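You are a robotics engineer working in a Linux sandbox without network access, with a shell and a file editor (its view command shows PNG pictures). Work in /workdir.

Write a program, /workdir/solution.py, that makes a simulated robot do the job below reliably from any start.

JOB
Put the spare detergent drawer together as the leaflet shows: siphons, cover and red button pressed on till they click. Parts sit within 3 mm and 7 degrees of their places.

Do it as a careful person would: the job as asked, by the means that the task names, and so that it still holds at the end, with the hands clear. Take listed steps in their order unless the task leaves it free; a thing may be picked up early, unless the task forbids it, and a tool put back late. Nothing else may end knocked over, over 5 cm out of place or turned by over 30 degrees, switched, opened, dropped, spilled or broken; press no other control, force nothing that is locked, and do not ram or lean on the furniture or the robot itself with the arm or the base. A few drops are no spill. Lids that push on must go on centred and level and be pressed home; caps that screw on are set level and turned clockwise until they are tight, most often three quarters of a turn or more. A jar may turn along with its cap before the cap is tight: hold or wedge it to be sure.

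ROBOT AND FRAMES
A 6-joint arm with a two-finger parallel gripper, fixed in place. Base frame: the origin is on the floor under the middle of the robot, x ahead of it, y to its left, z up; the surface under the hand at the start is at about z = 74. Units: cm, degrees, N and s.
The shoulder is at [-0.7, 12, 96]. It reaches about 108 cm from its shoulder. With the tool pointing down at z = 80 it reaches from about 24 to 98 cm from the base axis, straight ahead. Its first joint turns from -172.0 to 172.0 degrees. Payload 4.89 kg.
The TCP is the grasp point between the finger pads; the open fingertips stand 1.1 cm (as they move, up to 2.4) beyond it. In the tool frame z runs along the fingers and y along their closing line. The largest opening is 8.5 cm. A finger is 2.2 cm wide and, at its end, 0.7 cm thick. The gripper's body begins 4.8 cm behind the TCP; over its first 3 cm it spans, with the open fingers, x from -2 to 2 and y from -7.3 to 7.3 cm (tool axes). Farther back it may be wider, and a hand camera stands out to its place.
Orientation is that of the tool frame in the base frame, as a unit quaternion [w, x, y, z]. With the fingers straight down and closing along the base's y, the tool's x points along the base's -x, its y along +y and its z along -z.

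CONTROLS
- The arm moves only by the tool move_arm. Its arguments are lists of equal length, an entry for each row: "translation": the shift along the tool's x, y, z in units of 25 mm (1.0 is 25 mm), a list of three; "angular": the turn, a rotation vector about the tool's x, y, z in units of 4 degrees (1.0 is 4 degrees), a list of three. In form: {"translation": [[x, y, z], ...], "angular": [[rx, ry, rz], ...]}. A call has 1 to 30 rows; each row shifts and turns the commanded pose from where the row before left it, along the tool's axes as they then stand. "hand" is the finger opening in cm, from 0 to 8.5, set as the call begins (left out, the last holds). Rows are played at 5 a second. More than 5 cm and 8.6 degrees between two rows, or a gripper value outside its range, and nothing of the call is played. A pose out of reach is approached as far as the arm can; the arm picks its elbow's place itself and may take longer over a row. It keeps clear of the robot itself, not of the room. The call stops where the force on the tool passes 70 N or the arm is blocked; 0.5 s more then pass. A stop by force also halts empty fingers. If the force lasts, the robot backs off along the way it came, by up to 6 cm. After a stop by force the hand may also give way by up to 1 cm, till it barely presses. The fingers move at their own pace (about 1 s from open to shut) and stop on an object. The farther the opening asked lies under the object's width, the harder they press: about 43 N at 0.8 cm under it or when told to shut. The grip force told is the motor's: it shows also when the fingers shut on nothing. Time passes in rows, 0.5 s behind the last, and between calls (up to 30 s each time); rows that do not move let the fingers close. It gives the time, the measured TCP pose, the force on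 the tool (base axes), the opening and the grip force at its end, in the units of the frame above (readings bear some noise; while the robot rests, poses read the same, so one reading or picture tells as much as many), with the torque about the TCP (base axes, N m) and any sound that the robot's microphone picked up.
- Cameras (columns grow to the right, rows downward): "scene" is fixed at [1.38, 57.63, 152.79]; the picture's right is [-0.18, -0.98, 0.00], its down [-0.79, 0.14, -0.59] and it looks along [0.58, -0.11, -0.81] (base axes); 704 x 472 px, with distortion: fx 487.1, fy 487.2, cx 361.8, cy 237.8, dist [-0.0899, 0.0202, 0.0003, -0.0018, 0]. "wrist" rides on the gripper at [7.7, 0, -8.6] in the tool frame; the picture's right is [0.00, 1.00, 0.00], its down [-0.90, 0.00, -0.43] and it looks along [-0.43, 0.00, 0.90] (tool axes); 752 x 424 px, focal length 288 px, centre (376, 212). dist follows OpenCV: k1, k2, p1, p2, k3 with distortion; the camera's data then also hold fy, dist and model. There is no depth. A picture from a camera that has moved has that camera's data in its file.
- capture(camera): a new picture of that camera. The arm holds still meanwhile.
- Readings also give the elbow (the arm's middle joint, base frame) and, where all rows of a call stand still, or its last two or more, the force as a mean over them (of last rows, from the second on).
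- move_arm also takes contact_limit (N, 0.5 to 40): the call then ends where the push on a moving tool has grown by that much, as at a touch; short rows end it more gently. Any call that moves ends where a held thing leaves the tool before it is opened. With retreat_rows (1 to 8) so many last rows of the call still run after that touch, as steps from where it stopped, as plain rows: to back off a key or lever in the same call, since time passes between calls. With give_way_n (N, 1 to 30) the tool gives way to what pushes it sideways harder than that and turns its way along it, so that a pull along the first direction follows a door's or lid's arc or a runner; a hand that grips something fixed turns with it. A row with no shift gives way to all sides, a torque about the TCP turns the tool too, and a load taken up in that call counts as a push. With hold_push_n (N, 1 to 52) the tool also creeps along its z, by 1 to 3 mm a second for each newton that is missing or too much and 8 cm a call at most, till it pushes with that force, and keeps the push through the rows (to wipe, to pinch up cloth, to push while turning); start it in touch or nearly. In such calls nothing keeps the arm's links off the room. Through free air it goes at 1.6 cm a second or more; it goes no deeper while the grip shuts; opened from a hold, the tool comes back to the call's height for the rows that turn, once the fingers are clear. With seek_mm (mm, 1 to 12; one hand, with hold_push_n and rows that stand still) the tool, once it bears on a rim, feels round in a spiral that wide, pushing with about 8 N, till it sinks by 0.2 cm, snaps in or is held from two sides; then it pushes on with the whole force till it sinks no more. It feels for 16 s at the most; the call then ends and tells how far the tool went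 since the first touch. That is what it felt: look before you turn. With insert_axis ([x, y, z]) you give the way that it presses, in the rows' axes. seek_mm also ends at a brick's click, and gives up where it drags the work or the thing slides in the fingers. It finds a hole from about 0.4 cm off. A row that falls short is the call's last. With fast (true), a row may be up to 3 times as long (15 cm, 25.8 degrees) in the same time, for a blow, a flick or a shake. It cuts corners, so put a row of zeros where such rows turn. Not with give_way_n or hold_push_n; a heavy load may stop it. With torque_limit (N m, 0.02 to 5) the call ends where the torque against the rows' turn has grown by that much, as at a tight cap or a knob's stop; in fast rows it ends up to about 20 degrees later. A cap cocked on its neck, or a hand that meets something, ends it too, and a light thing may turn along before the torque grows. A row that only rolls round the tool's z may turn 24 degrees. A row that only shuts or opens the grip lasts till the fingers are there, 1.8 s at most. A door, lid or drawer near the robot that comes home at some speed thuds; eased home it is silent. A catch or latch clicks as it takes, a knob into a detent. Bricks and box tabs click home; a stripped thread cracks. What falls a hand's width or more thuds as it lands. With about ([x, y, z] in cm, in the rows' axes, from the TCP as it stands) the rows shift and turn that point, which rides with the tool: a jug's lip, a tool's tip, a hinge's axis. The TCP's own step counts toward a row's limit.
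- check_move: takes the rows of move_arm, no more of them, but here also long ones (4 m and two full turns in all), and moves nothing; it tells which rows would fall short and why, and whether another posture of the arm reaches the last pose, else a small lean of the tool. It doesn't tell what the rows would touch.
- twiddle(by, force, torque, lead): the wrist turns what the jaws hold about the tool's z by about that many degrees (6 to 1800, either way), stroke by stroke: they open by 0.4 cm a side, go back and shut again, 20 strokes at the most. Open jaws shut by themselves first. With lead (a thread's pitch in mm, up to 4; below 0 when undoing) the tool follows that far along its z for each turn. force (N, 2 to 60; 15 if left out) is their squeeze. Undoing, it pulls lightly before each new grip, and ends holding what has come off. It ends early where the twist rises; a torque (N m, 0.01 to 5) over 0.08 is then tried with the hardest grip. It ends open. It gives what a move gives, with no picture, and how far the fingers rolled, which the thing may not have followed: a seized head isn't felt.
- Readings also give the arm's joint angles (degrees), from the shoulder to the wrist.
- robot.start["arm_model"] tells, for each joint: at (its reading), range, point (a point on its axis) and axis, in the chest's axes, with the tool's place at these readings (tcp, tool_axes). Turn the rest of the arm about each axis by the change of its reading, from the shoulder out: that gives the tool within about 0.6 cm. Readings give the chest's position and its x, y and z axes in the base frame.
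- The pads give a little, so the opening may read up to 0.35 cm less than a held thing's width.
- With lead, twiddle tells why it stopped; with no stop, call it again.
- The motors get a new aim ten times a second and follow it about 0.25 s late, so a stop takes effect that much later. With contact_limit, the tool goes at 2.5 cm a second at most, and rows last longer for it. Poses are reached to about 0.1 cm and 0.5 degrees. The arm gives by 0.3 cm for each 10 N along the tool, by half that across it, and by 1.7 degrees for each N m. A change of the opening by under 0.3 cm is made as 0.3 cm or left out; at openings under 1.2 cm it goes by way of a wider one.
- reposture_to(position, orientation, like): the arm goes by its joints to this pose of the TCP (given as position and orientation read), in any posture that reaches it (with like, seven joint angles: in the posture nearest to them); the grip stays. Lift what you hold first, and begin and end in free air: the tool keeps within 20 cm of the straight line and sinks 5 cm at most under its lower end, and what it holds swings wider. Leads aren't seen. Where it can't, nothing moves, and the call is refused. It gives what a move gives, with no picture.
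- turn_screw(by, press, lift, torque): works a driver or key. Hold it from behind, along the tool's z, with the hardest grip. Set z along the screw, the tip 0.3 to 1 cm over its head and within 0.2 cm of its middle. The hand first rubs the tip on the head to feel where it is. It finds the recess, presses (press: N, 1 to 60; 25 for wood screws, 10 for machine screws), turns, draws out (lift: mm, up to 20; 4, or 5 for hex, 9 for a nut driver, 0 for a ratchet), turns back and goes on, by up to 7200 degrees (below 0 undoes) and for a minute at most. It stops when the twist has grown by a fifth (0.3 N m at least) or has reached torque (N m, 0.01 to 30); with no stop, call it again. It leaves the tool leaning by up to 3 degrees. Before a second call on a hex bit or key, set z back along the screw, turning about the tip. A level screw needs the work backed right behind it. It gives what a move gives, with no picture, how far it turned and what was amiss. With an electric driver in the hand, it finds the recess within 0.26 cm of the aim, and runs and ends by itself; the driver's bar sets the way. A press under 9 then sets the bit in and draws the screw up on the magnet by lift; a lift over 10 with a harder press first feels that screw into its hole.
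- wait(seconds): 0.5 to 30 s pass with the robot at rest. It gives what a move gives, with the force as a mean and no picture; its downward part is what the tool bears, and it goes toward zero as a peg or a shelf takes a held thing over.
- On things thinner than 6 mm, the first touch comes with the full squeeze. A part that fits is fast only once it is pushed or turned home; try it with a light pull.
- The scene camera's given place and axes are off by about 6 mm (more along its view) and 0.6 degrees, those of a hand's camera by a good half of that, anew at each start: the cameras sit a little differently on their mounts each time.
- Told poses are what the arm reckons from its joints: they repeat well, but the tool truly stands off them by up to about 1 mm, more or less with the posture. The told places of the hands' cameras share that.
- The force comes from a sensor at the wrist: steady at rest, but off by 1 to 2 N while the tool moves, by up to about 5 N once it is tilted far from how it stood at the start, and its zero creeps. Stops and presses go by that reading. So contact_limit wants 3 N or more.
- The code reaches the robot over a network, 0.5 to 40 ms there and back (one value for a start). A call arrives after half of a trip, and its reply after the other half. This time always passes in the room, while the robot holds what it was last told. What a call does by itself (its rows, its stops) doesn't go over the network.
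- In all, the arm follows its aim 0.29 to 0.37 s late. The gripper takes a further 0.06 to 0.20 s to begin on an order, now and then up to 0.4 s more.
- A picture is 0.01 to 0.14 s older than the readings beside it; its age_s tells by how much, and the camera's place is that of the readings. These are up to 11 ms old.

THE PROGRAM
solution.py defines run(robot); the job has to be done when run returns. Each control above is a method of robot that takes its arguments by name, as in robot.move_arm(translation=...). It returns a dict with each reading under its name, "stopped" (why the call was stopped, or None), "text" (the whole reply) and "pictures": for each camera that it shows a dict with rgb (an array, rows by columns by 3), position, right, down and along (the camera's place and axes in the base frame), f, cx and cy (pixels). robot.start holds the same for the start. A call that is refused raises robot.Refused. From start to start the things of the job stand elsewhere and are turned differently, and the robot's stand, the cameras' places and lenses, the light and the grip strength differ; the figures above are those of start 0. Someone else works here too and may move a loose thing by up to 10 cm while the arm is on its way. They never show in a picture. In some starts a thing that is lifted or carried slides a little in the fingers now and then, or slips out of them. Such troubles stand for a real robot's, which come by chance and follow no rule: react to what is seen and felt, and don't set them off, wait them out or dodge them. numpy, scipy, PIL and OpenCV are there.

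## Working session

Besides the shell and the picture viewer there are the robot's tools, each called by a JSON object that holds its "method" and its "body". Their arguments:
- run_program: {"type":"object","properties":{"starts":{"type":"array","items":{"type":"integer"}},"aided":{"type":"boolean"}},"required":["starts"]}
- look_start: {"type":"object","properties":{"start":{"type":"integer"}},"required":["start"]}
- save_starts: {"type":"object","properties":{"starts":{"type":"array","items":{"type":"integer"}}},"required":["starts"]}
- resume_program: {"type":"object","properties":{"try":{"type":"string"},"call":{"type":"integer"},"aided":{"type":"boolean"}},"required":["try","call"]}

Start 0 reads:
t: 0.0
position: [48.86, 39.38, 104.55]
orientation: [0.0, 0.0, 1.0, 0.001]
ft_force: [0.0, -0.1, 0.0]
wrist_torque: [0.01, 0.0, 0.0]
finger_gap: 8.5
finger_force: 0.1
joint angles: [29.2, 11.5, 0.0, 91.7, 103.2, 89.9, 29.2]
elbow: [13.0, 4.7, 137.69]
chest position: [0.0, -0.0, 96.02]
chest axes: [[1.0, 0.0, 0.0], [0.0, 1.0, 0.0], [0.0, 0.0, 1.0]]
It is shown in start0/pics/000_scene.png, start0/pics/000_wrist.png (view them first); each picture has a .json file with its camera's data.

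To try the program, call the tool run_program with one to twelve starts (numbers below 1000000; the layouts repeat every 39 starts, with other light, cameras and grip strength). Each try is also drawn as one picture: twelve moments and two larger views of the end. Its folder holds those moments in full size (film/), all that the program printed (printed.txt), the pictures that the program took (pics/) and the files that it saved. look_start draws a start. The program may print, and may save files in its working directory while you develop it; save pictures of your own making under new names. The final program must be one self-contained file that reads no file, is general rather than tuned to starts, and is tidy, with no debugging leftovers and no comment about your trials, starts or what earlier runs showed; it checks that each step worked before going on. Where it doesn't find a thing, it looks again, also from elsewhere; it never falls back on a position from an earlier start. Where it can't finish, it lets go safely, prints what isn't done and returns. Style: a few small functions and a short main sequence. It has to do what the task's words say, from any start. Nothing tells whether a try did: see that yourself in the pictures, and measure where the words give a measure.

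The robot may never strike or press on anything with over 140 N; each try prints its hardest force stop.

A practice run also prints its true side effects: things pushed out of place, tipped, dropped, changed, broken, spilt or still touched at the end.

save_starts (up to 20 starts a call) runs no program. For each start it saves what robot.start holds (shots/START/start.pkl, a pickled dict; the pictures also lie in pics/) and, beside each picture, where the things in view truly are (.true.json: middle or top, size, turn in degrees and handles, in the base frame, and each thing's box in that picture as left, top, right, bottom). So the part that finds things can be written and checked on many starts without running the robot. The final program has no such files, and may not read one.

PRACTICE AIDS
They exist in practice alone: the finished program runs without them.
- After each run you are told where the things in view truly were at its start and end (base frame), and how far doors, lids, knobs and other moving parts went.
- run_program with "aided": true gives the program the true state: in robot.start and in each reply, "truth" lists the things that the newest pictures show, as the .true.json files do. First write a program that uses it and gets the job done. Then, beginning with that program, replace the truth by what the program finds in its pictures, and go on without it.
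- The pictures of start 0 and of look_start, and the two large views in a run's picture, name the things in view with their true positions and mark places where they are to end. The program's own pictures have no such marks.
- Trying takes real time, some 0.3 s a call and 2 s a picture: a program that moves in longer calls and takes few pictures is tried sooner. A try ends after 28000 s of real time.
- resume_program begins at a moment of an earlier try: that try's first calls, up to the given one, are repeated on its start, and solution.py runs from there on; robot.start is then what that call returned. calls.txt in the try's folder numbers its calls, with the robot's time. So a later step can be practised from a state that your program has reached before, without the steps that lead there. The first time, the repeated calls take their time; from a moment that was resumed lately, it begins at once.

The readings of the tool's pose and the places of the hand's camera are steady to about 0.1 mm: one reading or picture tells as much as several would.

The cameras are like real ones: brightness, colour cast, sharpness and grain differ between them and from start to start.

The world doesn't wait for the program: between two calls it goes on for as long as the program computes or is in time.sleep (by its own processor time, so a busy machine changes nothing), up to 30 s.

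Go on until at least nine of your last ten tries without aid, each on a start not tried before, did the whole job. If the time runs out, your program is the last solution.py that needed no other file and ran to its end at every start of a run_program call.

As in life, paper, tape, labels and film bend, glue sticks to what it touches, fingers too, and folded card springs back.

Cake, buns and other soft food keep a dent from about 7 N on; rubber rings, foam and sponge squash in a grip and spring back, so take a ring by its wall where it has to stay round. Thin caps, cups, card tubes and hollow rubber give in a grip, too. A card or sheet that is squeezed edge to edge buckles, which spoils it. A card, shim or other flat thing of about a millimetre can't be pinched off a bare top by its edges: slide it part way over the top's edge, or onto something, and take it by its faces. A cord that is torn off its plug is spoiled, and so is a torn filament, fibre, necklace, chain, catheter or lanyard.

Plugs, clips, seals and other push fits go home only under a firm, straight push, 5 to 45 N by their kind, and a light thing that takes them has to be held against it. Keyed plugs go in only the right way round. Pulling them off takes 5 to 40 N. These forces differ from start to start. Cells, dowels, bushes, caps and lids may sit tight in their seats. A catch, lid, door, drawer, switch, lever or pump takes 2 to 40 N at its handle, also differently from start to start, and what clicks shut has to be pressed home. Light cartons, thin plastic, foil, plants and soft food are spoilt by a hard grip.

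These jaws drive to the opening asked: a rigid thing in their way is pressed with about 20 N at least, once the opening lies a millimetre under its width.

```bash
cd /workdir; ls -laR . | head -50; cat start0/pics/*.json; nproc; free -g; python3 -V
```

```text
.:
total 16
drwxr-xr-x  4 agent agent 4096 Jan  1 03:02 .
drwxr-xr-x 22 root  root  4096 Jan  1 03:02 ..
drwxr-xr-x  2 agent agent 4096 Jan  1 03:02 pics
drwxr-xr-x  3 agent agent 4096 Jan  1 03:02 start0

./pics:
total 8
drwxr-xr-x 2 agent agent 4096 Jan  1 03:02 .
drwxr-xr-x 4 agent agent 4096 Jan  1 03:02 ..

./start0:
total 12
drwxr-xr-x 3 agent agent 4096 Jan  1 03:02 .
drwxr-xr-x 4 agent agent 4096 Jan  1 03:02 ..
drwxr-xr-x 2 agent agent 4096 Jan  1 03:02 pics

./start0/pics:
total 1004
drwxr-xr-x 2 agent agent   4096 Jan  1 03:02 .
drwxr-xr-x 3 agent agent   4096 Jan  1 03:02 ..
-rw-r--r-- 1 agent agent    272 Jan  1  1970 000_scene.json
-rw-r--r-- 1 agent agent 544718 Jan  1  1970 000_scene.png
-rw-r--r-- 1 agent agent    194 Jan  1  1970 000_wrist.json
-rw-r--r-- 1 agent agent 464650 Jan  1  1970 000_wrist.png
{"position": [1.38, 57.63, 152.79], "right": [-0.1781, -0.984, 0.0], "down": [-0.793, 0.1435, -0.592], "along": [0.5826, -0.1054, -0.8059], "f": 487.1, "cx": 361.8, "cy": 237.8, "fy": 487.2, "dist": [-0.0899, 0.0202, 0.0003, -0.0018, 0], "model": "radial", "age_s": 0.038}{"position": [41.18, 39.38, 113.29], "right": [-0.0005, 1.0, 0.0014], "down": [0.9026, -0.0001, 0.4304], "along": [0.4304, 0.0015, -0.9026], "f": 288.0, "cx": 376.0, "cy": 212.0, "age_s": 0.041}2
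               total        used        free      shared  buff/cache   available
Mem:               3           0           3           0           0           3
Swap:              0           0           0
Python 3.13.15
```

View /workdir/start0/pics/000_scene.png

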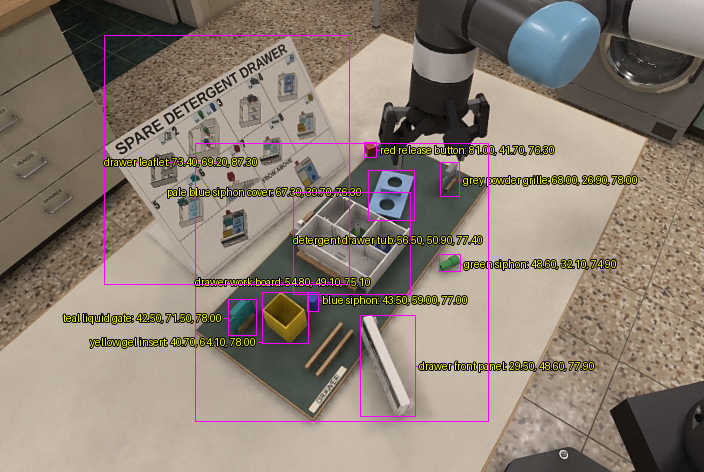

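View /workdir/start0/pics/000_wrist.png

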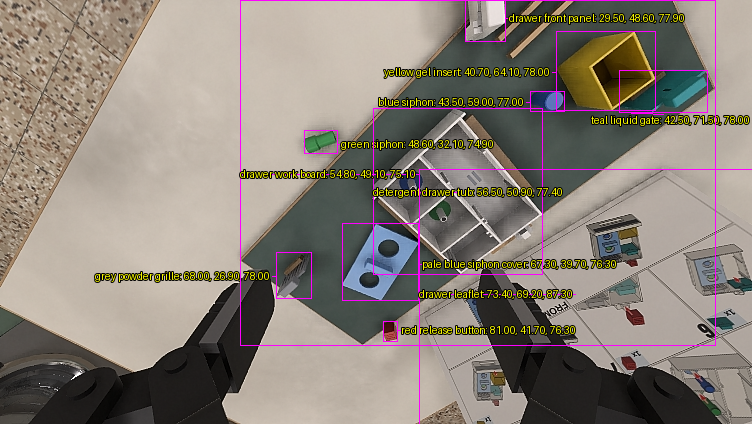

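{"method": "save_starts", "body": {"starts": [0,1,2,3,4,5,6,7,8,9,10,11,12,13,14,15,16,17,18,19]}}

```text
shots/0: start.pkl, pics/000_scene.true.json, pics/000_wrist.true.json
shots/1: start.pkl, pics/000_scene.true.json, pics/000_wrist.true.json
shots/2: start.pkl, pics/000_scene.true.json, pics/000_wrist.true.json
shots/3: start.pkl, pics/000_scene.true.json, pics/000_wrist.true.json
shots/4: start.pkl, pics/000_scene.true.json, pics/000_wrist.true.json
shots/5: start.pkl, pics/000_scene.true.json, pics/000_wrist.true.json
shots/6: start.pkl, pics/000_scene.true.json, pics/000_wrist.true.json
shots/7: start.pkl, pics/000_scene.true.json, pics/000_wrist.true.json
shots/8: start.pkl, pics/000_scene.true.json, pics/000_wrist.true.json
shots/9: start.pkl, pics/000_scene.true.json, pics/000_wrist.true.json
shots/10: start.pkl, pics/000_scene.true.json, pics/000_wrist.true.json
shots/11: start.pkl, pics/000_scene.true.json, pics/000_wrist.true.json
shots/12: start.pkl, pics/000_scene.true.json, pics/000_wrist.true.json
shots/13: start.pkl, pics/000_scene.true.json, pics/000_wrist.true.json
shots/14: start.pkl, pics/000_scene.true.json, pics/000_wrist.true.json
shots/15: start.pkl, pics/000_scene.true.json, pics/000_wrist.true.json
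shots/16: start.pkl, pics/000_scene.true.json, pics/000_wrist.true.json
shots/17: start.pkl, pics/000_scene.true.json, pics/000_wrist.true.json
shots/18: start.pkl, pics/000_scene.true.json, pics/000_wrist.true.json
shots/19: start.pkl, pics/000_scene.true.json, pics/000_wrist.true.json
```

{"method": "look_start", "body": {"start": 1}}

```text
t: 0.0
position: [55.87, 4.32, 110.29]
orientation: [0.0, 0.001, 1.0, 0.0]
ft_force: [0.3, 0.0, 0.0]
wrist_torque: [0.0, 0.04, 0.0]
finger_gap: 8.51
finger_force: 0.0
joint angles: [-10.6, -1.0, 0.0, 96.9, 95.9, 90.0, -10.5]
elbow: [5.39, 0.82, 138.51]
chest position: [0.0, -0.01, 96.01]
chest axes: [[1.0, 0.0, 0.0], [0.0, 1.0, 0.0], [0.0, 0.0, 1.0]]
pictures: runs/002_start1/pics/000_scene.png, runs/002_start1/pics/000_wrist.png
```

```bash
cd /workdir; ls -R shots/0 runs; cat shots/0/pics/000_scene.true.json; echo; cat shots/0/pics/000_wrist.true.json; python3 -c "
import pickle
d=pickle.load(open('shots/0/start.pkl','rb'))
for k,v in d.items():
    if k=='pictures':
        for c,p in v.items(): print(c,{a:(b if a!='rgb' else b.shape) for a,b in p.items()})
    else: print(k,v)
"; pip list 2>/dev/null
```

```text
runs:
002_start1

runs/002_start1:
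pics

runs/002_start1/pics:
000_scene.json
000_scene.png
000_wrist.json
000_wrist.png

shots/0:
pics
start.pkl

shots/0/pics:
000_scene.json
000_scene.png
000_scene.true.json
000_wrist.json
000_wrist.png
000_wrist.true.json
{"time_s": 0.0, "things": [{"name": "teal liquid gate", "centre": [42.5, 71.5, 78.0], "size": [5.6, 1.2, 5.9], "yaw": -45.0, "tilt": 2, "foot_top_z": [75.1, 81.0], "box": [228, 299, 256, 335]}, {"name": "grey powder grille", "centre": [68.0, 26.9, 78.0], "size": [6.4, 1.2, 5.9], "yaw": -45.0, "tilt": 2, "foot_top_z": [75.1, 81.0], "box": [440, 162, 459, 196]}, {"name": "yellow gel insert", "centre": [40.7, 64.1, 78.0], "size": [5.6, 4.6, 5.8], "yaw": -138.0, "tilt": 0, "foot_top_z": [75.1, 80.9], "box": [262, 292, 308, 343]}, {"name": "drawer front panel", "centre": [29.5, 48.6, 77.9], "size": [15.6, 2.4, 6.6], "yaw": -168.0, "tilt": 6, "foot_top_z": [74.0, 81.9], "box": [360, 315, 415, 416]}, {"name": "blue siphon", "centre": [43.5, 59.0, 77.0], "size": [2.0, 2.0, 3.9], "yaw": -45.0, "tilt": 0, "foot_top_z": [75.1, 79.0], "box": [307, 292, 318, 311]}, {"name": "green siphon", "centre": [48.6, 32.1, 74.9], "size": [2.0, 2.0, 3.9], "yaw": 5.0, "tilt": 86, "foot_top_z": [73.6, 76.3], "box": [439, 254, 460, 271]}, {"name": "pale blue siphon cover", "centre": [67.3, 39.7, 76.3], "size": [7.1, 12.3, 2.5], "yaw": 63.0, "tilt": 0, "foot_top_z": [75.1, 77.6], "box": [368, 170, 414, 220]}, {"name": "red release button", "centre": [81.0, 41.7, 76.3], "size": [2.0, 2.0, 2.4], "yaw": -73.0, "tilt": 0, "foot_top_z": [75.1, 77.5], "box": [364, 142, 376, 157]}, {"name": "detergent drawer tub", "centre": [56.5, 50.9, 77.4], "size": [14.4, 19.5, 4.6], "yaw": -45.0, "tilt": 0, "foot_top_z": [75.1, 79.7], "box": [293, 192, 410, 294]}, {"name": "drawer work board", "centre":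 [54.8, 49.1, 75.1], "size": [62.0, 27.0, 2.3], "yaw": -45.0, "tilt": 0, "foot_top_z": [74.0, 76.3], "box": [195, 143, 488, 421]}, {"name": "drawer leaflet", "centre": [73.4, 69.2, 87.3], "size": [42.0, 19.3, 26.5], "yaw": -50.0, "tilt": 0, "foot_top_z": [74.0, 100.5], "box": [104, 35, 349, 284]}]}
{"time_s": 0.0, "things": [{"name": "teal liquid gate", "centre": [42.5, 71.5, 78.0], "size": [5.6, 1.2, 5.9], "yaw": -45.0, "tilt": 2, "foot_top_z": [75.1, 81.0], "box": [619, 70, 707, 112]}, {"name": "grey powder grille", "centre": [68.0, 26.9, 78.0], "size": [6.4, 1.2, 5.9], "yaw": -45.0, "tilt": 2, "foot_top_z": [75.1, 81.0], "box": [276, 252, 311, 298]}, {"name": "yellow gel insert", "centre": [40.7, 64.1, 78.0], "size": [5.6, 4.6, 5.8], "yaw": -138.0, "tilt": 0, "foot_top_z": [75.1, 80.9], "box": [556, 31, 655, 110]}, {"name": "drawer front panel", "centre": [29.5, 48.6, 77.9], "size": [15.6, 2.4, 6.6], "yaw": -168.0, "tilt": 6, "foot_top_z": [74.0, 81.9], "box": [465, 0, 505, 41]}, {"name": "blue siphon", "centre": [43.5, 59.0, 77.0], "size": [2.0, 2.0, 3.9], "yaw": -45.0, "tilt": 0, "foot_top_z": [75.1, 79.0], "box": [530, 91, 564, 111]}, {"name": "green siphon", "centre": [48.6, 32.1, 74.9], "size": [2.0, 2.0, 3.9], "yaw": 5.0, "tilt": 86, "foot_top_z": [73.6, 76.3], "box": [304, 130, 337, 153]}, {"name": "pale blue siphon cover", "centre": [67.3, 39.7, 76.3], "size": [7.1, 12.3, 2.5], "yaw": 63.0, "tilt": 0, "foot_top_z": [75.1, 77.6], "box": [342, 223, 418, 300]}, {"name": "red release button", "centre": [81.0, 41.7, 76.3], "size": [2.0, 2.0, 2.4], "yaw": -73.0, "tilt": 0, "foot_top_z": [75.1, 77.5], "box": [383, 321, 397, 341]}, {"name": "detergent drawer tub", "centre": [56.5, 50.9, 77.4], "size": [14.4, 19.5, 4.6], "yaw": -45.0, "tilt": 0, "foot_top_z": [75.1, 79.7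], "box": [373, 108, 542, 274]}, {"name": "drawer work board", "centre": [54.8, 49.1, 75.1], "size": [62.0, 27.0, 2.3], "yaw": -45.0, "tilt": 0, "foot_top_z": [74.0, 76.3], "box": [240, 0, 715, 345]}, {"name": "drawer leaflet", "centre": [73.4, 69.2, 87.3], "size": [42.0, 19.3, 26.5], "yaw": -50.0, "tilt": 0, "foot_top_z": [74.0, 100.5], "box": [419, 169, 752, 424]}]}stopped None
text t: 0.0
position: [48.86, 39.38, 104.55]
orientation: [0.0, 0.0, 1.0, 0.001]
ft_force: [0.0, -0.1, 0.0]
wrist_torque: [0.01, 0.0, 0.0]
finger_gap: 8.5
finger_force: 0.1
joint angles: [29.2, 11.5, 0.0, 91.7, 103.2, 89.9, 29.2]
elbow: [13.0, 4.7, 137.69]
chest position: [0.0, -0.0, 96.02]
chest axes: [[1.0, 0.0, 0.0], [0.0, 1.0, 0.0], [0.0, 0.0, 1.0]]
t 0.0
position [48.86, 39.38, 104.55]
orientation [0.0, 0.0, 1.0, 0.001]
ft_force [0.0, -0.1, 0.0]
wrist_torque [0.01, 0.0, 0.0]
finger_gap 8.5
finger_force 0.1
joint angles [29.2, 11.5, 0.0, 91.7, 103.2, 89.9, 29.2]
elbow [13.0, 4.7, 137.69]
chest position [0.0, -0.0, 96.02]
chest axes [[1.0, 0.0, 0.0], [0.0, 1.0, 0.0], [0.0, 0.0, 1.0]]
scene {'position': array([  1.38,  57.63, 152.79]), 'right': array([-0.1781, -0.984 ,  0.    ]), 'down': array([-0.793 ,  0.1435, -0.592 ]), 'along': array([ 0.5826, -0.1054, -0.8059]), 'f': 487.1, 'cx': 361.8, 'cy': 237.8, 'fy': 487.2, 'dist': array([-0.0899,  0.0202,  0.0003, -0.0018,  0.    ]), 'model': 'radial', 'age_s': 0.038, 'rgb': (472, 704, 3)}
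wrist {'position': array([ 41.18,  39.38, 113.29]), 'right': array([-5.0e-04,  1.0e+00,  1.4e-03]), 'down': array([ 9.026e-01, -1.000e-04,  4.304e-01]), 'along': array([ 0.4304,  0.0015, -0.9026]), 'f': 288.0, 'cx': 376.0, 'cy': 212.0, 'age_s': 0.041, 'rgb': (424, 752, 3)}
arm_model {'at': [29.23, 11.46, 0.0, 91.67, 103.18, 89.92, 29.23], 'range': [[-170.0, 170.0], [-95.0, 112.0], [0.0, 0.0], [2.0, 164.0], [-66.0, 273.0], [-170.0, 170.0], [-175.0, 175.0]], 'point': [[6.0, 0.0, 0.0], [-0.74, 12.04, 0.0], [-0.74, 12.04, 0.0], [13.02, 4.73, 41.65], [46.34, 23.37, 32.75], [40.14, 34.46, 32.75], [48.87, 39.36, 22.76]], 'axis': [[0.0, 0.0, 1.0], [-0.4883, 0.8727, 0.0], [0.0, 0.0, 0.0], [-0.4883, 0.8727, 0.0], [0.4883, -0.8727, 0.0], [-0.8727, -0.4883, -0.0009], [0.0002, 0.0016, -1.0]], 'slides': [False, False, False, False, False, False, False], 'tcp': [48.87, 39.38, 8.55], 'tool_axes': [[-1.0, -0.0001, -0.0002], [-0.0001, 1.0, 0.0016], [0.0002, 0.0016, -1.0]]}
```

View /workdir/runs/002_start1/pics/000_scene.png

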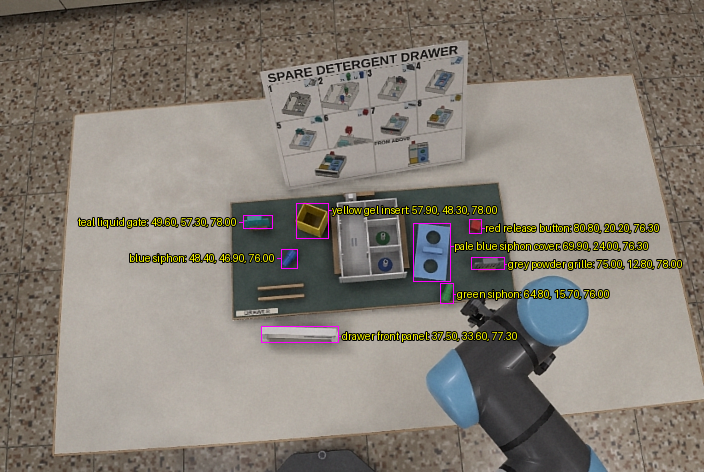

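View /workdir/runs/002_start1/pics/000_wrist.png

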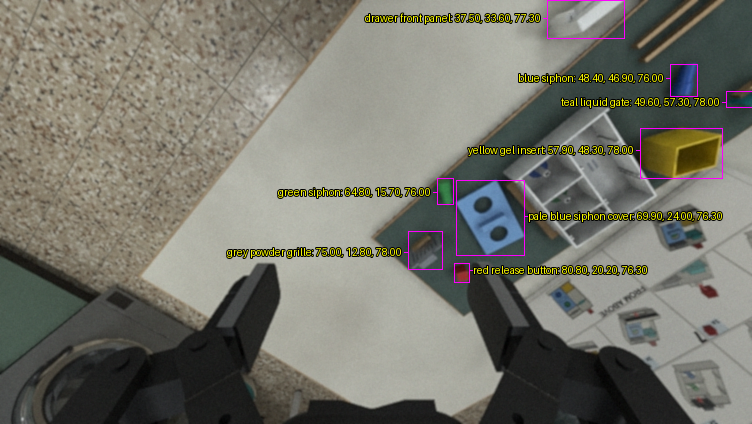

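{"method": "save_starts", "body": {"starts": [20,21,22,23,24,25,26,27,28,29,30,31,32,33,34,35,36,37,38]}}

```text
shots/20: start.pkl, pics/000_scene.true.json, pics/000_wrist.true.json
shots/21: start.pkl, pics/000_scene.true.json, pics/000_wrist.true.json
shots/22: start.pkl, pics/000_scene.true.json, pics/000_wrist.true.json
shots/23: start.pkl, pics/000_scene.true.json, pics/000_wrist.true.json
shots/24: start.pkl, pics/000_scene.true.json, pics/000_wrist.true.json
shots/25: start.pkl, pics/000_scene.true.json, pics/000_wrist.true.json
shots/26: start.pkl, pics/000_scene.true.json, pics/000_wrist.true.json
shots/27: start.pkl, pics/000_scene.true.json, pics/000_wrist.true.json
shots/28: start.pkl, pics/000_scene.true.json, pics/000_wrist.true.json
shots/29: start.pkl, pics/000_scene.true.json, pics/000_wrist.true.json
shots/30: start.pkl, pics/000_scene.true.json, pics/000_wrist.true.json
shots/31: start.pkl, pics/000_scene.true.json, pics/000_wrist.true.json
shots/32: start.pkl, pics/000_scene.true.json, pics/000_wrist.true.json
shots/33: start.pkl, pics/000_scene.true.json, pics/000_wrist.true.json
shots/34: start.pkl, pics/000_scene.true.json, pics/000_wrist.true.json
shots/35: start.pkl, pics/000_scene.true.json, pics/000_wrist.true.json
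shots/36: start.pkl, pics/000_scene.true.json, pics/000_wrist.true.json
shots/37: start.pkl, pics/000_scene.true.json, pics/000_wrist.true.json
shots/38: start.pkl, pics/000_scene.true.json, pics/000_wrist.true.json
```

```bash
cd /workdir; mkdir -p tmp; cat > mont.py <<'E'
import sys,cv2,numpy as np
def mont(files,out,cols=3,scale=1.0):
    ims=[cv2.imread(f) if isinstance(f,str) else f for f in files]
    ims=[cv2.resize(i,None,fx=scale,fy=scale,interpolation=cv2.INTER_AREA if scale<1 else cv2.INTER_CUBIC) for i in ims]
    h=max(i.shape[0] for i in ims); w=max(i.shape[1] for i in ims)
    rows=(len(ims)+cols-1)//cols
    M=np.zeros((rows*h,cols*w,3),np.uint8)
    for k,i in enumerate(ims):
        M[k//cols*h:k//cols*h+i.shape[0],k%cols*w:k%cols*w+i.shape[1]]=i
    cv2.imwrite(out,M)
if __name__=='__main__':
    mont(sys.argv[4:],sys.argv[1],int(sys.argv[2]),float(sys.argv[3]))
E
python3 mont.py tmp/a.png 3 1 $(for i in 0 2 3 4 5 6 7 8 9; do echo shots/$i/pics/000_scene.png; done)
python3 - <<'E'
import json,numpy as np,pickle,glob
for s in range(39):
    try: T={t['name']:t for c in('scene','wrist') for t in json.load(open(f'shots/{s}/pics/000_{c}.true.json'))['things']}
    except Exception as e: continue
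    b=T['drawer work board']; a=np.radians(b['yaw']); R=np.array([[np.cos(a),np.sin(a)],[-np.sin(a),np.cos(a)]])
    print(s,'board',b['centre'],b['yaw'],b['size'])
    if s<8:
      for n,t in T.items():
        p=R@(np.array(t['centre'][:2])-b['centre'][:2])
        print('    ',n,np.round(p,1),round(t['centre'][2]-b['foot_top_z'][0],1),t['size'],(t['yaw']-b['yaw']+180)%360-180,t['tilt'])
E
```

```text
0 board [54.8, 49.1, 75.1] -45.0 [62.0, 27.0, 2.3]
     teal liquid gate [-24.5   7.1] 4.0 [5.6, 1.2, 5.9] 0.0 2
     grey powder grille [25.  -6.4] 4.0 [6.4, 1.2, 5.9] 0.0 2
     yellow gel insert [-20.6   0.6] 4.0 [5.6, 4.6, 5.8] -93.0 0
     drawer front panel [-17.5 -18.2] 3.9 [15.6, 2.4, 6.6] -123.0 6
     blue siphon [-15.  -1.] 3.0 [2.0, 2.0, 3.9] 0.0 0
     green siphon [  7.6 -16.4] 0.9 [2.0, 2.0, 3.9] 50.0 86
     pale blue siphon cover [15.5  2.2] 2.3 [7.1, 12.3, 2.5] 108.0 0
     red release button [23.8 13.3] 2.3 [2.0, 2.0, 2.4] -28.0 0
     detergent drawer tub [-0.1  2.5] 3.4 [14.4, 19.5, 4.6] 0.0 0
     drawer work board [0. 0.] 1.1 [62.0, 27.0, 2.3] 0.0 0
     drawer leaflet [-1.1 27.4] 13.3 [42.0, 19.3, 26.5] -5.0 0Traceback (most recent call last):
  File "<stdin>", line 5, in <module>
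KeyError: 'drawer work board'
```

```bash
cd /workdir; python3 - <<'E'
import json,numpy as np,pickle,glob
for s in range(39):
    T={t['name']:t for c in('scene','wrist') for t in json.load(open(f'shots/{s}/pics/000_{c}.true.json'))['things']}
    b=T.get('drawer work board'); u=T.get('detergent drawer tub')
    l=T.get('drawer leaflet')
    d=pickle.load(open(f'shots/{s}/start.pkl','rb'))
    print(s,len(T),b and (b['centre'],b['yaw']),u and (u['centre'],u['yaw'],u['size']),l and (l['centre'],l['yaw']),d['position'],d['pictures']['scene']['position'])
E
```

```text
0 11 ([54.8, 49.1, 75.1], -45.0) ([56.5, 50.9, 77.4], -45.0, [14.4, 19.5, 4.6]) ([73.4, 69.2, 87.3], -50.0) [48.86, 39.38, 104.55] [  1.38  57.63 152.79]
1 8 None None None [55.87, 4.32, 110.29] [ 34.59  12.79 201.52]
2 10 ([58.3, 45.6, 75.1], -45.0) ([60.1, 47.3, 77.4], -45.0, [14.4, 19.5, 4.6]) None [53.41, 17.13, 104.47] [ 43.21  24.51 177.65]
3 8 None None None [60.68, -7.11, 105.87] [ 42.52   5.36 206.71]
4 8 None None None [28.38, 53.16, 109.6] [ 49.39  28.34 174.51]
5 10 ([54.8, 49.1, 75.1], -45.0) ([56.5, 50.9, 77.4], -45.0, [14.4, 19.5, 4.6]) None [34.76, 35.71, 109.84] [ 47.68  16.03 164.9 ]
6 8 None None None [56.3, 3.49, 106.96] [ 50.16  16.49 175.79]
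7 8 None None None [33.41, 36.52, 110.55] [ 50.18  35.38 175.36]
8 10 ([61.9, 42.1, 75.1], -45.0) ([63.6, 43.8, 77.4], -45.0, [14.4, 19.5, 4.6]) None [48.67, 37.45, 109.74] [ 93.74 -22.52 137.76]
9 8 None None None [19.96, 45.83, 100.57] [ 34.39  38.47 172.83]
10 10 ([54.8, 49.2, 75.1], -45.0) ([56.5, 50.9, 77.4], -45.0, [14.4, 19.5, 4.6]) None [29.87, 41.53, 105.15] [ 36.93  38.68 171.77]
11 8 None None None [22.49, 56.13, 106.67] [ 53.75 -50.56 165.3 ]
12 10 ([58.3, 45.6, 75.1], -45.0) ([60.0, 47.4, 77.4], -45.0, [14.4, 19.5, 4.6]) None [36.61, 44.33, 104.22] [ 36.54  26.77 168.78]
13 8 None None None [32.93, 43.9, 102.85] [ 66.78  14.96 170.8 ]
14 8 None None None [17.64, 42.79, 110.65] [ 45.33   4.15 177.12]
15 8 None None None [60.67, -5.97, 103.44] [ 33.84  30.71 177.76]
16 10 ([68.9, 42.1, 75.1], -45.0) ([70.7, 43.8, 77.4], -45.0, [14.4, 19.5, 4.6]) None [50.6, 24.39, 99.92] [ 56.01  24.52 169.99]
17 10 ([68.9, 42.1, 75.1], -45.0) ([70.7, 43.8, 77.4], -45.0, [14.4, 19.5, 4.6]) None [39.12, 28.16, 101.53] [ 68.4    8.93 171.73]
18 8 None None None [40.02, 36.23, 108.89] [ 46.08  11.2  172.52]
19 10 ([58.3, 45.6, 75.1], -45.0) ([60.1, 47.3, 77.4], -45.0, [14.4, 19.5, 4.6]) None [52.61, 25.69, 108.64] [ 51.2   14.64 167.53]
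20 8 None None None [18.14, 56.62, 104.07] [ 44.2   13.66 172.88]
21 8 None None None [17.39, 62.19, 101.83] [ 33.24  29.62 181.12]
22 10 ([72.5, 38.5, 75.1], -45.0) ([74.2, 40.3, 77.4], -45.0, [14.4, 19.5, 4.6]) None [52.76, 19.11, 102.4] [ 46.37  12.24 173.33]
23 10 ([65.4, 38.5, 75.1], -45.0) ([67.1, 40.3, 77.4], -45.0, [14.4, 19.5, 4.6]) None [51.12, 23.41, 104.93] [ 47.56  18.08 171.1 ]
24 10 ([68.9, 42.1, 75.1], -45.0) ([70.7, 43.8, 77.4], -45.0, [14.4, 19.5, 4.6]) None [55.02, 10.37, 102.34] [ 45.42  37.46 171.55]
25 8 None None None [26.53, 57.57, 107.95] [ 59.52   8.87 172.23]
26 8 None None None [52.2, 20.4, 110.24] [ 53.6   20.17 166.57]
27 8 None None None [32.76, 29.57, 109.26] [ 42.04  33.73 171.14]
28 10 ([58.3, 45.6, 75.1], -45.0) ([60.1, 47.3, 77.4], -45.0, [14.4, 19.5, 4.6]) None [35.55, 41.35, 104.84] [ 32.25  41.46 167.6 ]
29 8 None None None [34.6, 40.04, 105.22] [ 51.09  25.22 168.65]
30 10 ([68.9, 35.0, 75.1], -45.0) ([70.7, 36.8, 77.4], -45.0, [14.4, 19.5, 4.6]) None [54.69, 12.14, 108.97] [ 72.5  -27.09 152.09]
31 8 None None None [53.93, 15.31, 109.97] [ 37.31  38.41 172.75]
32 8 None None None [-3.45, 61.99, 100.86] [ 29.81  23.07 181.5 ]
33 10 ([76.0, 42.1, 75.1], -45.0) ([77.7, 43.8, 77.4], -45.0, [14.4, 19.5, 4.6]) None [62.49, 13.53, 99.69] [ 46.66  35.73 170.36]
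34 8 None None None [52.89, 18.56, 103.69] [ 44.19  26.   170.43]
35 8 None None None [19.05, 58.94, 108.58] [ 52.73  19.37 178.73]
36 10 ([65.4, 45.6, 75.1], -45.0) ([67.1, 47.3, 77.4], -45.0, [14.4, 19.5, 4.6]) None [35.08, 41.47, 107.37] [ 56.76  27.7  167.93]
37 8 None None None [30.87, 33.97, 108.41] [ 56.76  10.21 169.6 ]
38 8 None None None [63.67, -6.36, 103.1] [ 51.11   1.31 170.36]
```

View /workdir/tmp/a.png

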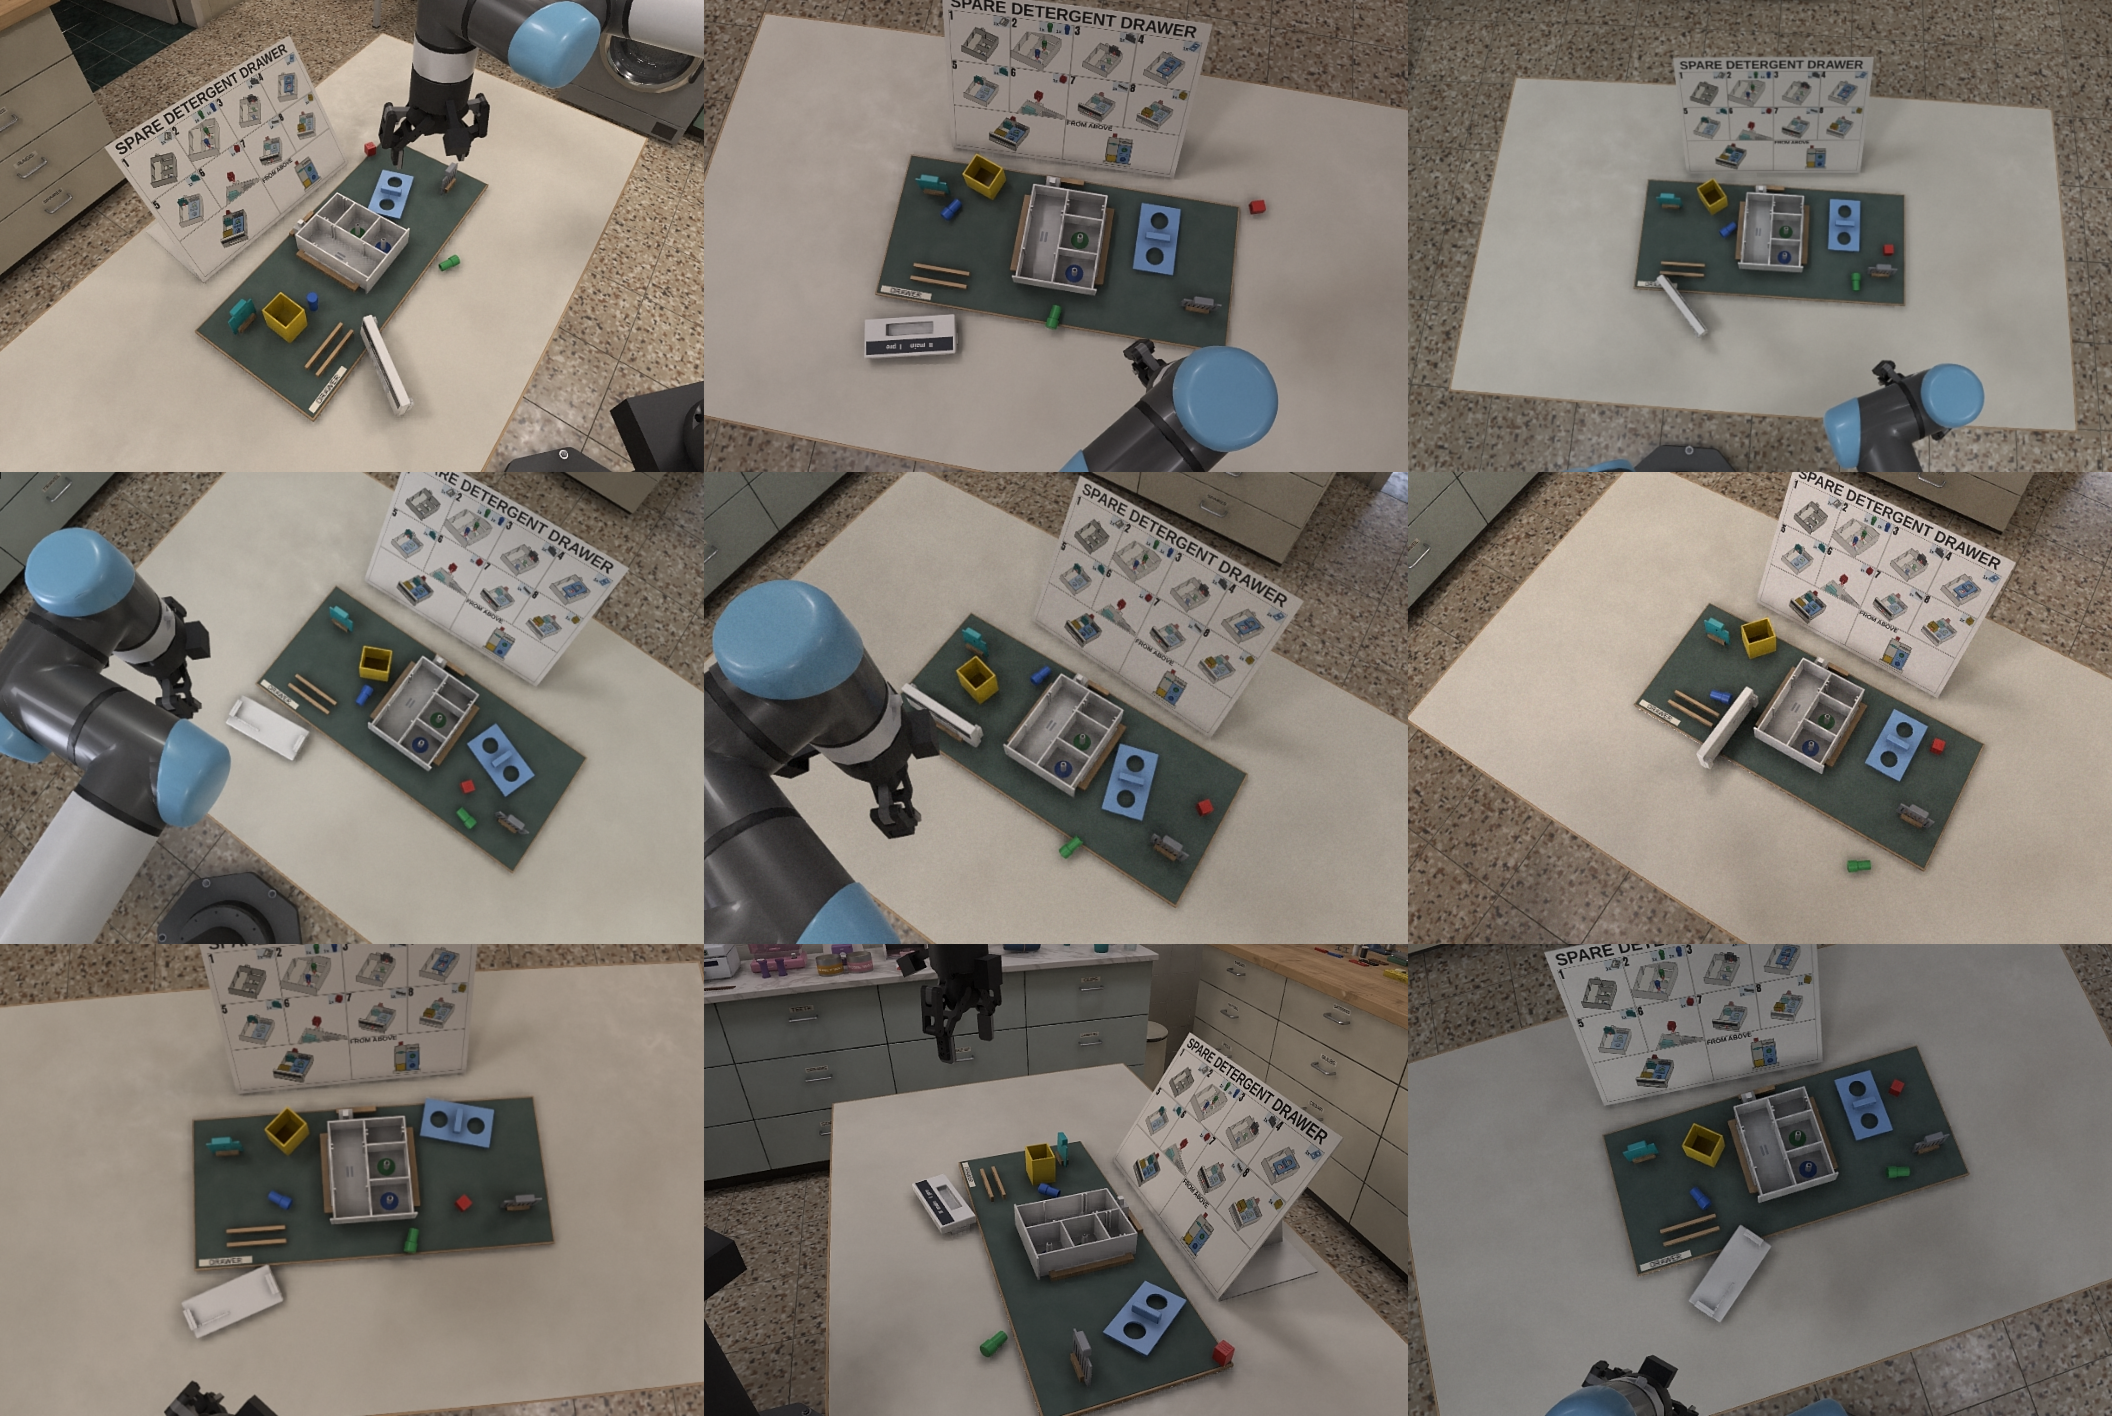

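```bash
cd /workdir; cat > tr.py <<'E'
import json,numpy as np,pickle,cv2
def truth(s):
    return {t['name']:t for c in('scene','wrist') for t in json.load(open(f'/workdir/shots/{s}/pics/000_{c}.true.json'))['things']}
def start(s): return pickle.load(open(f'/workdir/shots/{s}/start.pkl','rb'))
E
python3 - <<'E'
from tr import *
from mont import mont
def proj(p,P):
    d=P-p['position']; c=np.stack([d@p['right'],d@p['down'],d@p['along']],-1)
    K=np.array([[p['f'],0,p['cx']],[0,p.get('fy',p['f']),p['cy']],[0,0,1]])
    return cv2.projectPoints(c.reshape(-1,3),np.zeros(3),np.zeros(3),K,np.array(p.get('dist',np.zeros(5)),float))[0].reshape(P.shape[:-1]+(2,))
ims=[]
for s in range(39):
    T=truth(s); p=start(s)['pictures']['scene']
    c=(np.array(T['teal liquid gate']['centre'])+T['grey powder grille']['centre'])/2
    u=np.array([1,-1,0])/2**.5; v=np.array([1,1,0])/2**.5
    X,Y=np.meshgrid(np.arange(-42,42,1/6),np.arange(22,-34,-1/6))
    P=np.array([c[0],c[1],76.])+X[...,None]*u+Y[...,None]*v
    q=proj(p,P).astype(np.float32)
    im=cv2.remap(p['rgb'][...,::-1].copy(),q[...,0],q[...,1],cv2.INTER_CUBIC)
    cv2.putText(im,str(s),(5,25),0,1,(0,0,255),2)
    ims.append(im)
mont(ims[:20],'tmp/a.png',4);mont(ims[20:],'tmp/b.png',4)
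for n in ['drawer front panel','blue siphon','green siphon','red release button','pale blue siphon cover','yellow gel insert','teal liquid gate','grey powder grille']:
    print(n)
    print('; '.join(f"{s}:z{truth(s)[n]['centre'][2]} t{truth(s)[n]['tilt']} y{truth(s)[n]['yaw']:.0f}" for s in range(39)))
E
```

```text
drawer front panel
0:z77.9 t6 y-168; 1:z77.3 t0 y129; 2:z75.2 t90 y148; 3:z78.0 t7 y87; 4:z75.2 t90 y-38; 5:z78.4 t0 y-45; 6:z78.4 t0 y-138; 7:z75.8 t100 y-25; 8:z75.2 t90 y148; 9:z75.9 t94 y-6; 10:z78.4 t0 y141; 11:z78.4 t0 y-45; 12:z78.4 t0 y-45; 13:z78.4 t0 y-45; 14:z75.3 t93 y167; 15:z78.4 t0 y-45; 16:z78.4 t0 y-37; 17:z77.3 t0 y154; 18:z75.8 t94 y-16; 19:z78.0 t8 y-10; 20:z77.3 t0 y-71; 21:z75.2 t90 y-43; 22:z75.8 t94 y-77; 23:z75.2 t90 y-48; 24:z78.0 t8 y-79; 25:z75.2 t90 y97; 26:z78.0 t5 y51; 27:z78.4 t0 y-56; 28:z78.4 t0 y-45; 29:z75.9 t95 y-11; 30:z75.8 t100 y-19; 31:z78.4 t0 y130; 32:z78.4 t0 y-45; 33:z78.4 t0 y24; 34:z78.4 t0 y130; 35:z78.4 t0 y-24; 36:z78.4 t0 y-138; 37:z75.8 t95 y-72; 38:z77.3 t0 y-51
blue siphon
0:z77.0 t0 y-45; 1:z76.0 t86 y-176; 2:z76.0 t86 y15; 3:z76.0 t86 y-77; 4:z76.0 t86 y-130; 5:z76.0 t86 y110; 6:z76.0 t86 y146; 7:z76.0 t86 y-180; 8:z76.0 t86 y-76; 9:z76.0 t86 y145; 10:z76.0 t86 y-42; 11:z74.9 t86 y115; 12:z76.0 t86 y79; 13:z76.0 t86 y-64; 14:z76.0 t86 y-143; 15:z76.0 t86 y-180; 16:z76.0 t86 y65; 17:z76.0 t86 y155; 18:z76.0 t86 y146; 19:z76.0 t86 y128; 20:z76.0 t86 y-2; 21:z76.0 t86 y23; 22:z76.0 t86 y142; 23:z76.0 t86 y-174; 24:z76.0 t86 y-116; 25:z76.0 t86 y-130; 26:z76.0 t86 y-159; 27:z76.0 t86 y-69; 28:z76.0 t86 y-116; 29:z76.0 t86 y140; 30:z76.0 t86 y-150; 31:z76.0 t86 y-75; 32:z76.0 t86 y43; 33:z76.0 t86 y-85; 34:z76.0 t86 y51; 35:z76.0 t86 y64; 36:z76.0 t86 y-147; 37:z76.0 t86 y-126; 38:z76.0 t86 y-29
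green siphon
0:z74.9 t86 y5; 1:z76.0 t86 y19; 2:z76.0 t86 y38; 3:z76.0 t86 y-56; 4:z76.0 t86 y122; 5:z75.5 t108 y-99; 6:z74.9 t87 y77; 7:z76.0 t86 y105; 8:z74.9 t87 y-8; 9:z76.0 t86 y-135; 10:z76.0 t86 y164; 11:z74.9 t87 y-155; 12:z76.0 t86 y130; 13:z76.0 t86 y-160; 14:z74.9 t86 y-89; 15:z74.9 t86 y-99; 16:z74.9 t86 y-52; 17:z76.0 t86 y67; 18:z74.9 t86 y58; 19:z74.9 t86 y-79; 20:z74.9 t86 y-76; 21:z76.0 t86 y-109; 22:z74.9 t86 y-35; 23:z74.9 t86 y168; 24:z74.9 t87 y177; 25:z74.9 t86 y-50; 26:z76.0 t86 y137; 27:z74.9 t87 y58; 28:z76.0 t86 y134; 29:z75.9 t90 y130; 30:z74.9 t86 y-13; 31:z76.0 t86 y-81; 32:z74.9 t87 y2; 33:z76.0 t82 y-118; 34:z74.9 t86 y163; 35:z76.0 t86 y-73; 36:z74.9 t87 y22; 37:z74.9 t86 y-129; 38:z74.9 t86 y-126
red release button
0:z76.3 t0 y-73; 1:z76.3 t0 y-162; 2:z75.0 t90 y-118; 3:z76.3 t0 y49; 4:z76.3 t0 y-171; 5:z76.3 t0 y8; 6:z76.3 t0 y51; 7:z76.3 t0 y-99; 8:z76.3 t0 y157; 9:z76.3 t0 y-179; 10:z76.3 t0 y-31; 11:z76.3 t0 y36; 12:z76.3 t0 y-176; 13:z76.3 t0 y-32; 14:z76.3 t0 y-126; 15:z76.3 t0 y-55; 16:z76.3 t0 y121; 17:z76.3 t0 y168; 18:z76.3 t0 y-66; 19:z76.3 t0 y-78; 20:z76.3 t0 y95; 21:z75.0 t90 y-134; 22:z76.3 t0 y132; 23:z76.3 t0 y-23; 24:z76.3 t0 y78; 25:z76.3 t0 y-158; 26:z76.3 t0 y-90; 27:z76.3 t0 y-39; 28:z76.3 t0 y-168; 29:z76.3 t0 y-91; 30:z75.0 t90 y-2; 31:z76.3 t0 y-91; 32:z76.3 t0 y-82; 33:z76.3 t0 y-116; 34:z76.3 t0 y0; 35:z76.3 t0 y60; 36:z76.3 t0 y-89; 37:z76.3 t0 y-39; 38:z76.3 t0 y115
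pale blue siphon cover
0:z76.3 t0 y63; 1:z76.3 t0 y123; 2:z76.3 t0 y-45; 3:z76.3 t0 y-45; 4:z76.3 t0 y-154; 5:z76.3 t0 y151; 6:z76.3 t0 y-45; 7:z76.3 t0 y-150; 8:z76.3 t0 y-9; 9:z76.3 t0 y-45; 10:z76.3 t0 y128; 11:z76.3 t0 y130; 12:z76.3 t0 y-45; 13:z76.3 t0 y-45; 14:z76.3 t0 y-58; 15:z76.3 t0 y-45; 16:z76.3 t0 y40; 17:z76.3 t0 y-131; 18:z76.3 t0 y-45; 19:z76.3 t0 y122; 20:z76.3 t0 y35; 21:z76.3 t0 y-28; 22:z76.3 t0 y-138; 23:z76.3 t0 y-45; 24:z76.3 t0 y-41; 25:z76.3 t0 y-146; 26:z76.3 t0 y145; 27:z76.3 t0 y-142; 28:z76.3 t0 y-50; 29:z76.3 t0 y51; 30:z76.3 t0 y-45; 31:z76.3 t0 y-48; 32:z76.3 t0 y-45; 33:z76.3 t0 y-45; 34:z76.3 t0 y141; 35:z76.3 t0 y-45; 36:z76.3 t0 y-174; 37:z76.3 t0 y-49; 38:z76.3 t0 y-139
yellow gel insert
0:z78.0 t0 y-138; 1:z78.0 t0 y108; 2:z78.0 t0 y114; 3:z78.0 t0 y82; 4:z78.0 t0 y-19; 5:z78.0 t0 y-59; 6:z78.0 t0 y5; 7:z78.0 t0 y-2; 8:z78.0 t0 y133; 9:z78.0 t0 y-87; 10:z78.0 t0 y-45; 11:z78.0 t0 y-174; 12:z78.0 t0 y-138; 13:z78.0 t0 y-152; 14:z78.0 t0 y-31; 15:z78.0 t0 y-54; 16:z78.0 t0 y-33; 17:z78.0 t0 y-72; 18:z78.0 t0 y-134; 19:z78.0 t0 y-145; 20:z78.0 t0 y43; 21:z78.0 t0 y-45; 22:z78.0 t0 y-45; 23:z78.0 t0 y131; 24:z78.0 t0 y21; 25:z78.0 t0 y57; 26:z78.0 t0 y-18; 27:z78.0 t0 y-45; 28:z78.0 t0 y47; 29:z78.0 t0 y82; 30:z78.0 t0 y-164; 31:z78.0 t0 y8; 32:z78.0 t0 y-92; 33:z78.0 t0 y145; 34:z78.0 t0 y123; 35:z78.0 t0 y-45; 36:z78.0 t0 y-28; 37:z78.0 t0 y27; 38:z78.0 t0 y73
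teal liquid gate
0:z78.0 t2 y-45; 1:z78.0 t2 y-45; 2:z78.0 t2 y-45; 3:z78.0 t2 y-45; 4:z78.0 t2 y-45; 5:z78.0 t2 y-45; 6:z78.0 t2 y-45; 7:z78.0 t2 y-45; 8:z78.0 t2 y-45; 9:z78.0 t2 y-45; 10:z78.0 t2 y-45; 11:z78.0 t2 y-45; 12:z78.0 t2 y-45; 13:z78.0 t2 y-45; 14:z78.0 t2 y-45; 15:z78.0 t2 y-45; 16:z78.0 t2 y-45; 17:z78.0 t2 y-45; 18:z78.0 t2 y-45; 19:z78.0 t2 y-45; 20:z78.0 t2 y-45; 21:z78.0 t2 y-45; 22:z78.0 t2 y-45; 23:z78.0 t2 y-45; 24:z78.0 t2 y-45; 25:z78.0 t2 y-45; 26:z78.0 t2 y-45; 27:z78.0 t2 y-45; 28:z78.0 t2 y-45; 29:z78.0 t2 y-45; 30:z78.0 t2 y-45; 31:z78.0 t2 y-45; 32:z78.0 t2 y-45; 33:z78.0 t2 y-45; 34:z78.0 t2 y-45; 35:z78.0 t2 y-45; 36:z78.0 t2 y-45; 37:z78.0 t2 y-45; 38:z78.0 t2 y-45
grey powder grille
0:z78.0 t2 y-45; 1:z78.0 t2 y-45; 2:z78.0 t2 y-45; 3:z78.0 t2 y-45; 4:z78.0 t2 y-45; 5:z78.0 t2 y-45; 6:z78.0 t2 y-45; 7:z78.0 t2 y-45; 8:z78.0 t2 y-45; 9:z78.0 t2 y-45; 10:z78.0 t2 y-45; 11:z78.0 t2 y-45; 12:z78.0 t2 y-45; 13:z78.0 t2 y-45; 14:z78.0 t2 y-45; 15:z78.0 t2 y-45; 16:z78.0 t2 y-45; 17:z78.0 t2 y-45; 18:z78.0 t2 y-45; 19:z78.0 t2 y-45; 20:z78.0 t2 y-45; 21:z78.0 t2 y-45; 22:z78.0 t2 y-45; 23:z78.0 t2 y-45; 24:z78.0 t2 y-45; 25:z78.0 t2 y-45; 26:z78.0 t2 y-45; 27:z78.0 t2 y-45; 28:z78.0 t2 y-45; 29:z78.0 t2 y-45; 30:z78.0 t2 y-45; 31:z78.0 t2 y-45; 32:z78.0 t2 y-45; 33:z78.0 t2 y-45; 34:z78.0 t2 y-45; 35:z78.0 t2 y-45; 36:z78.0 t2 y-45; 37:z78.0 t2 y-45; 38:z78.0 t2 y-45
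```

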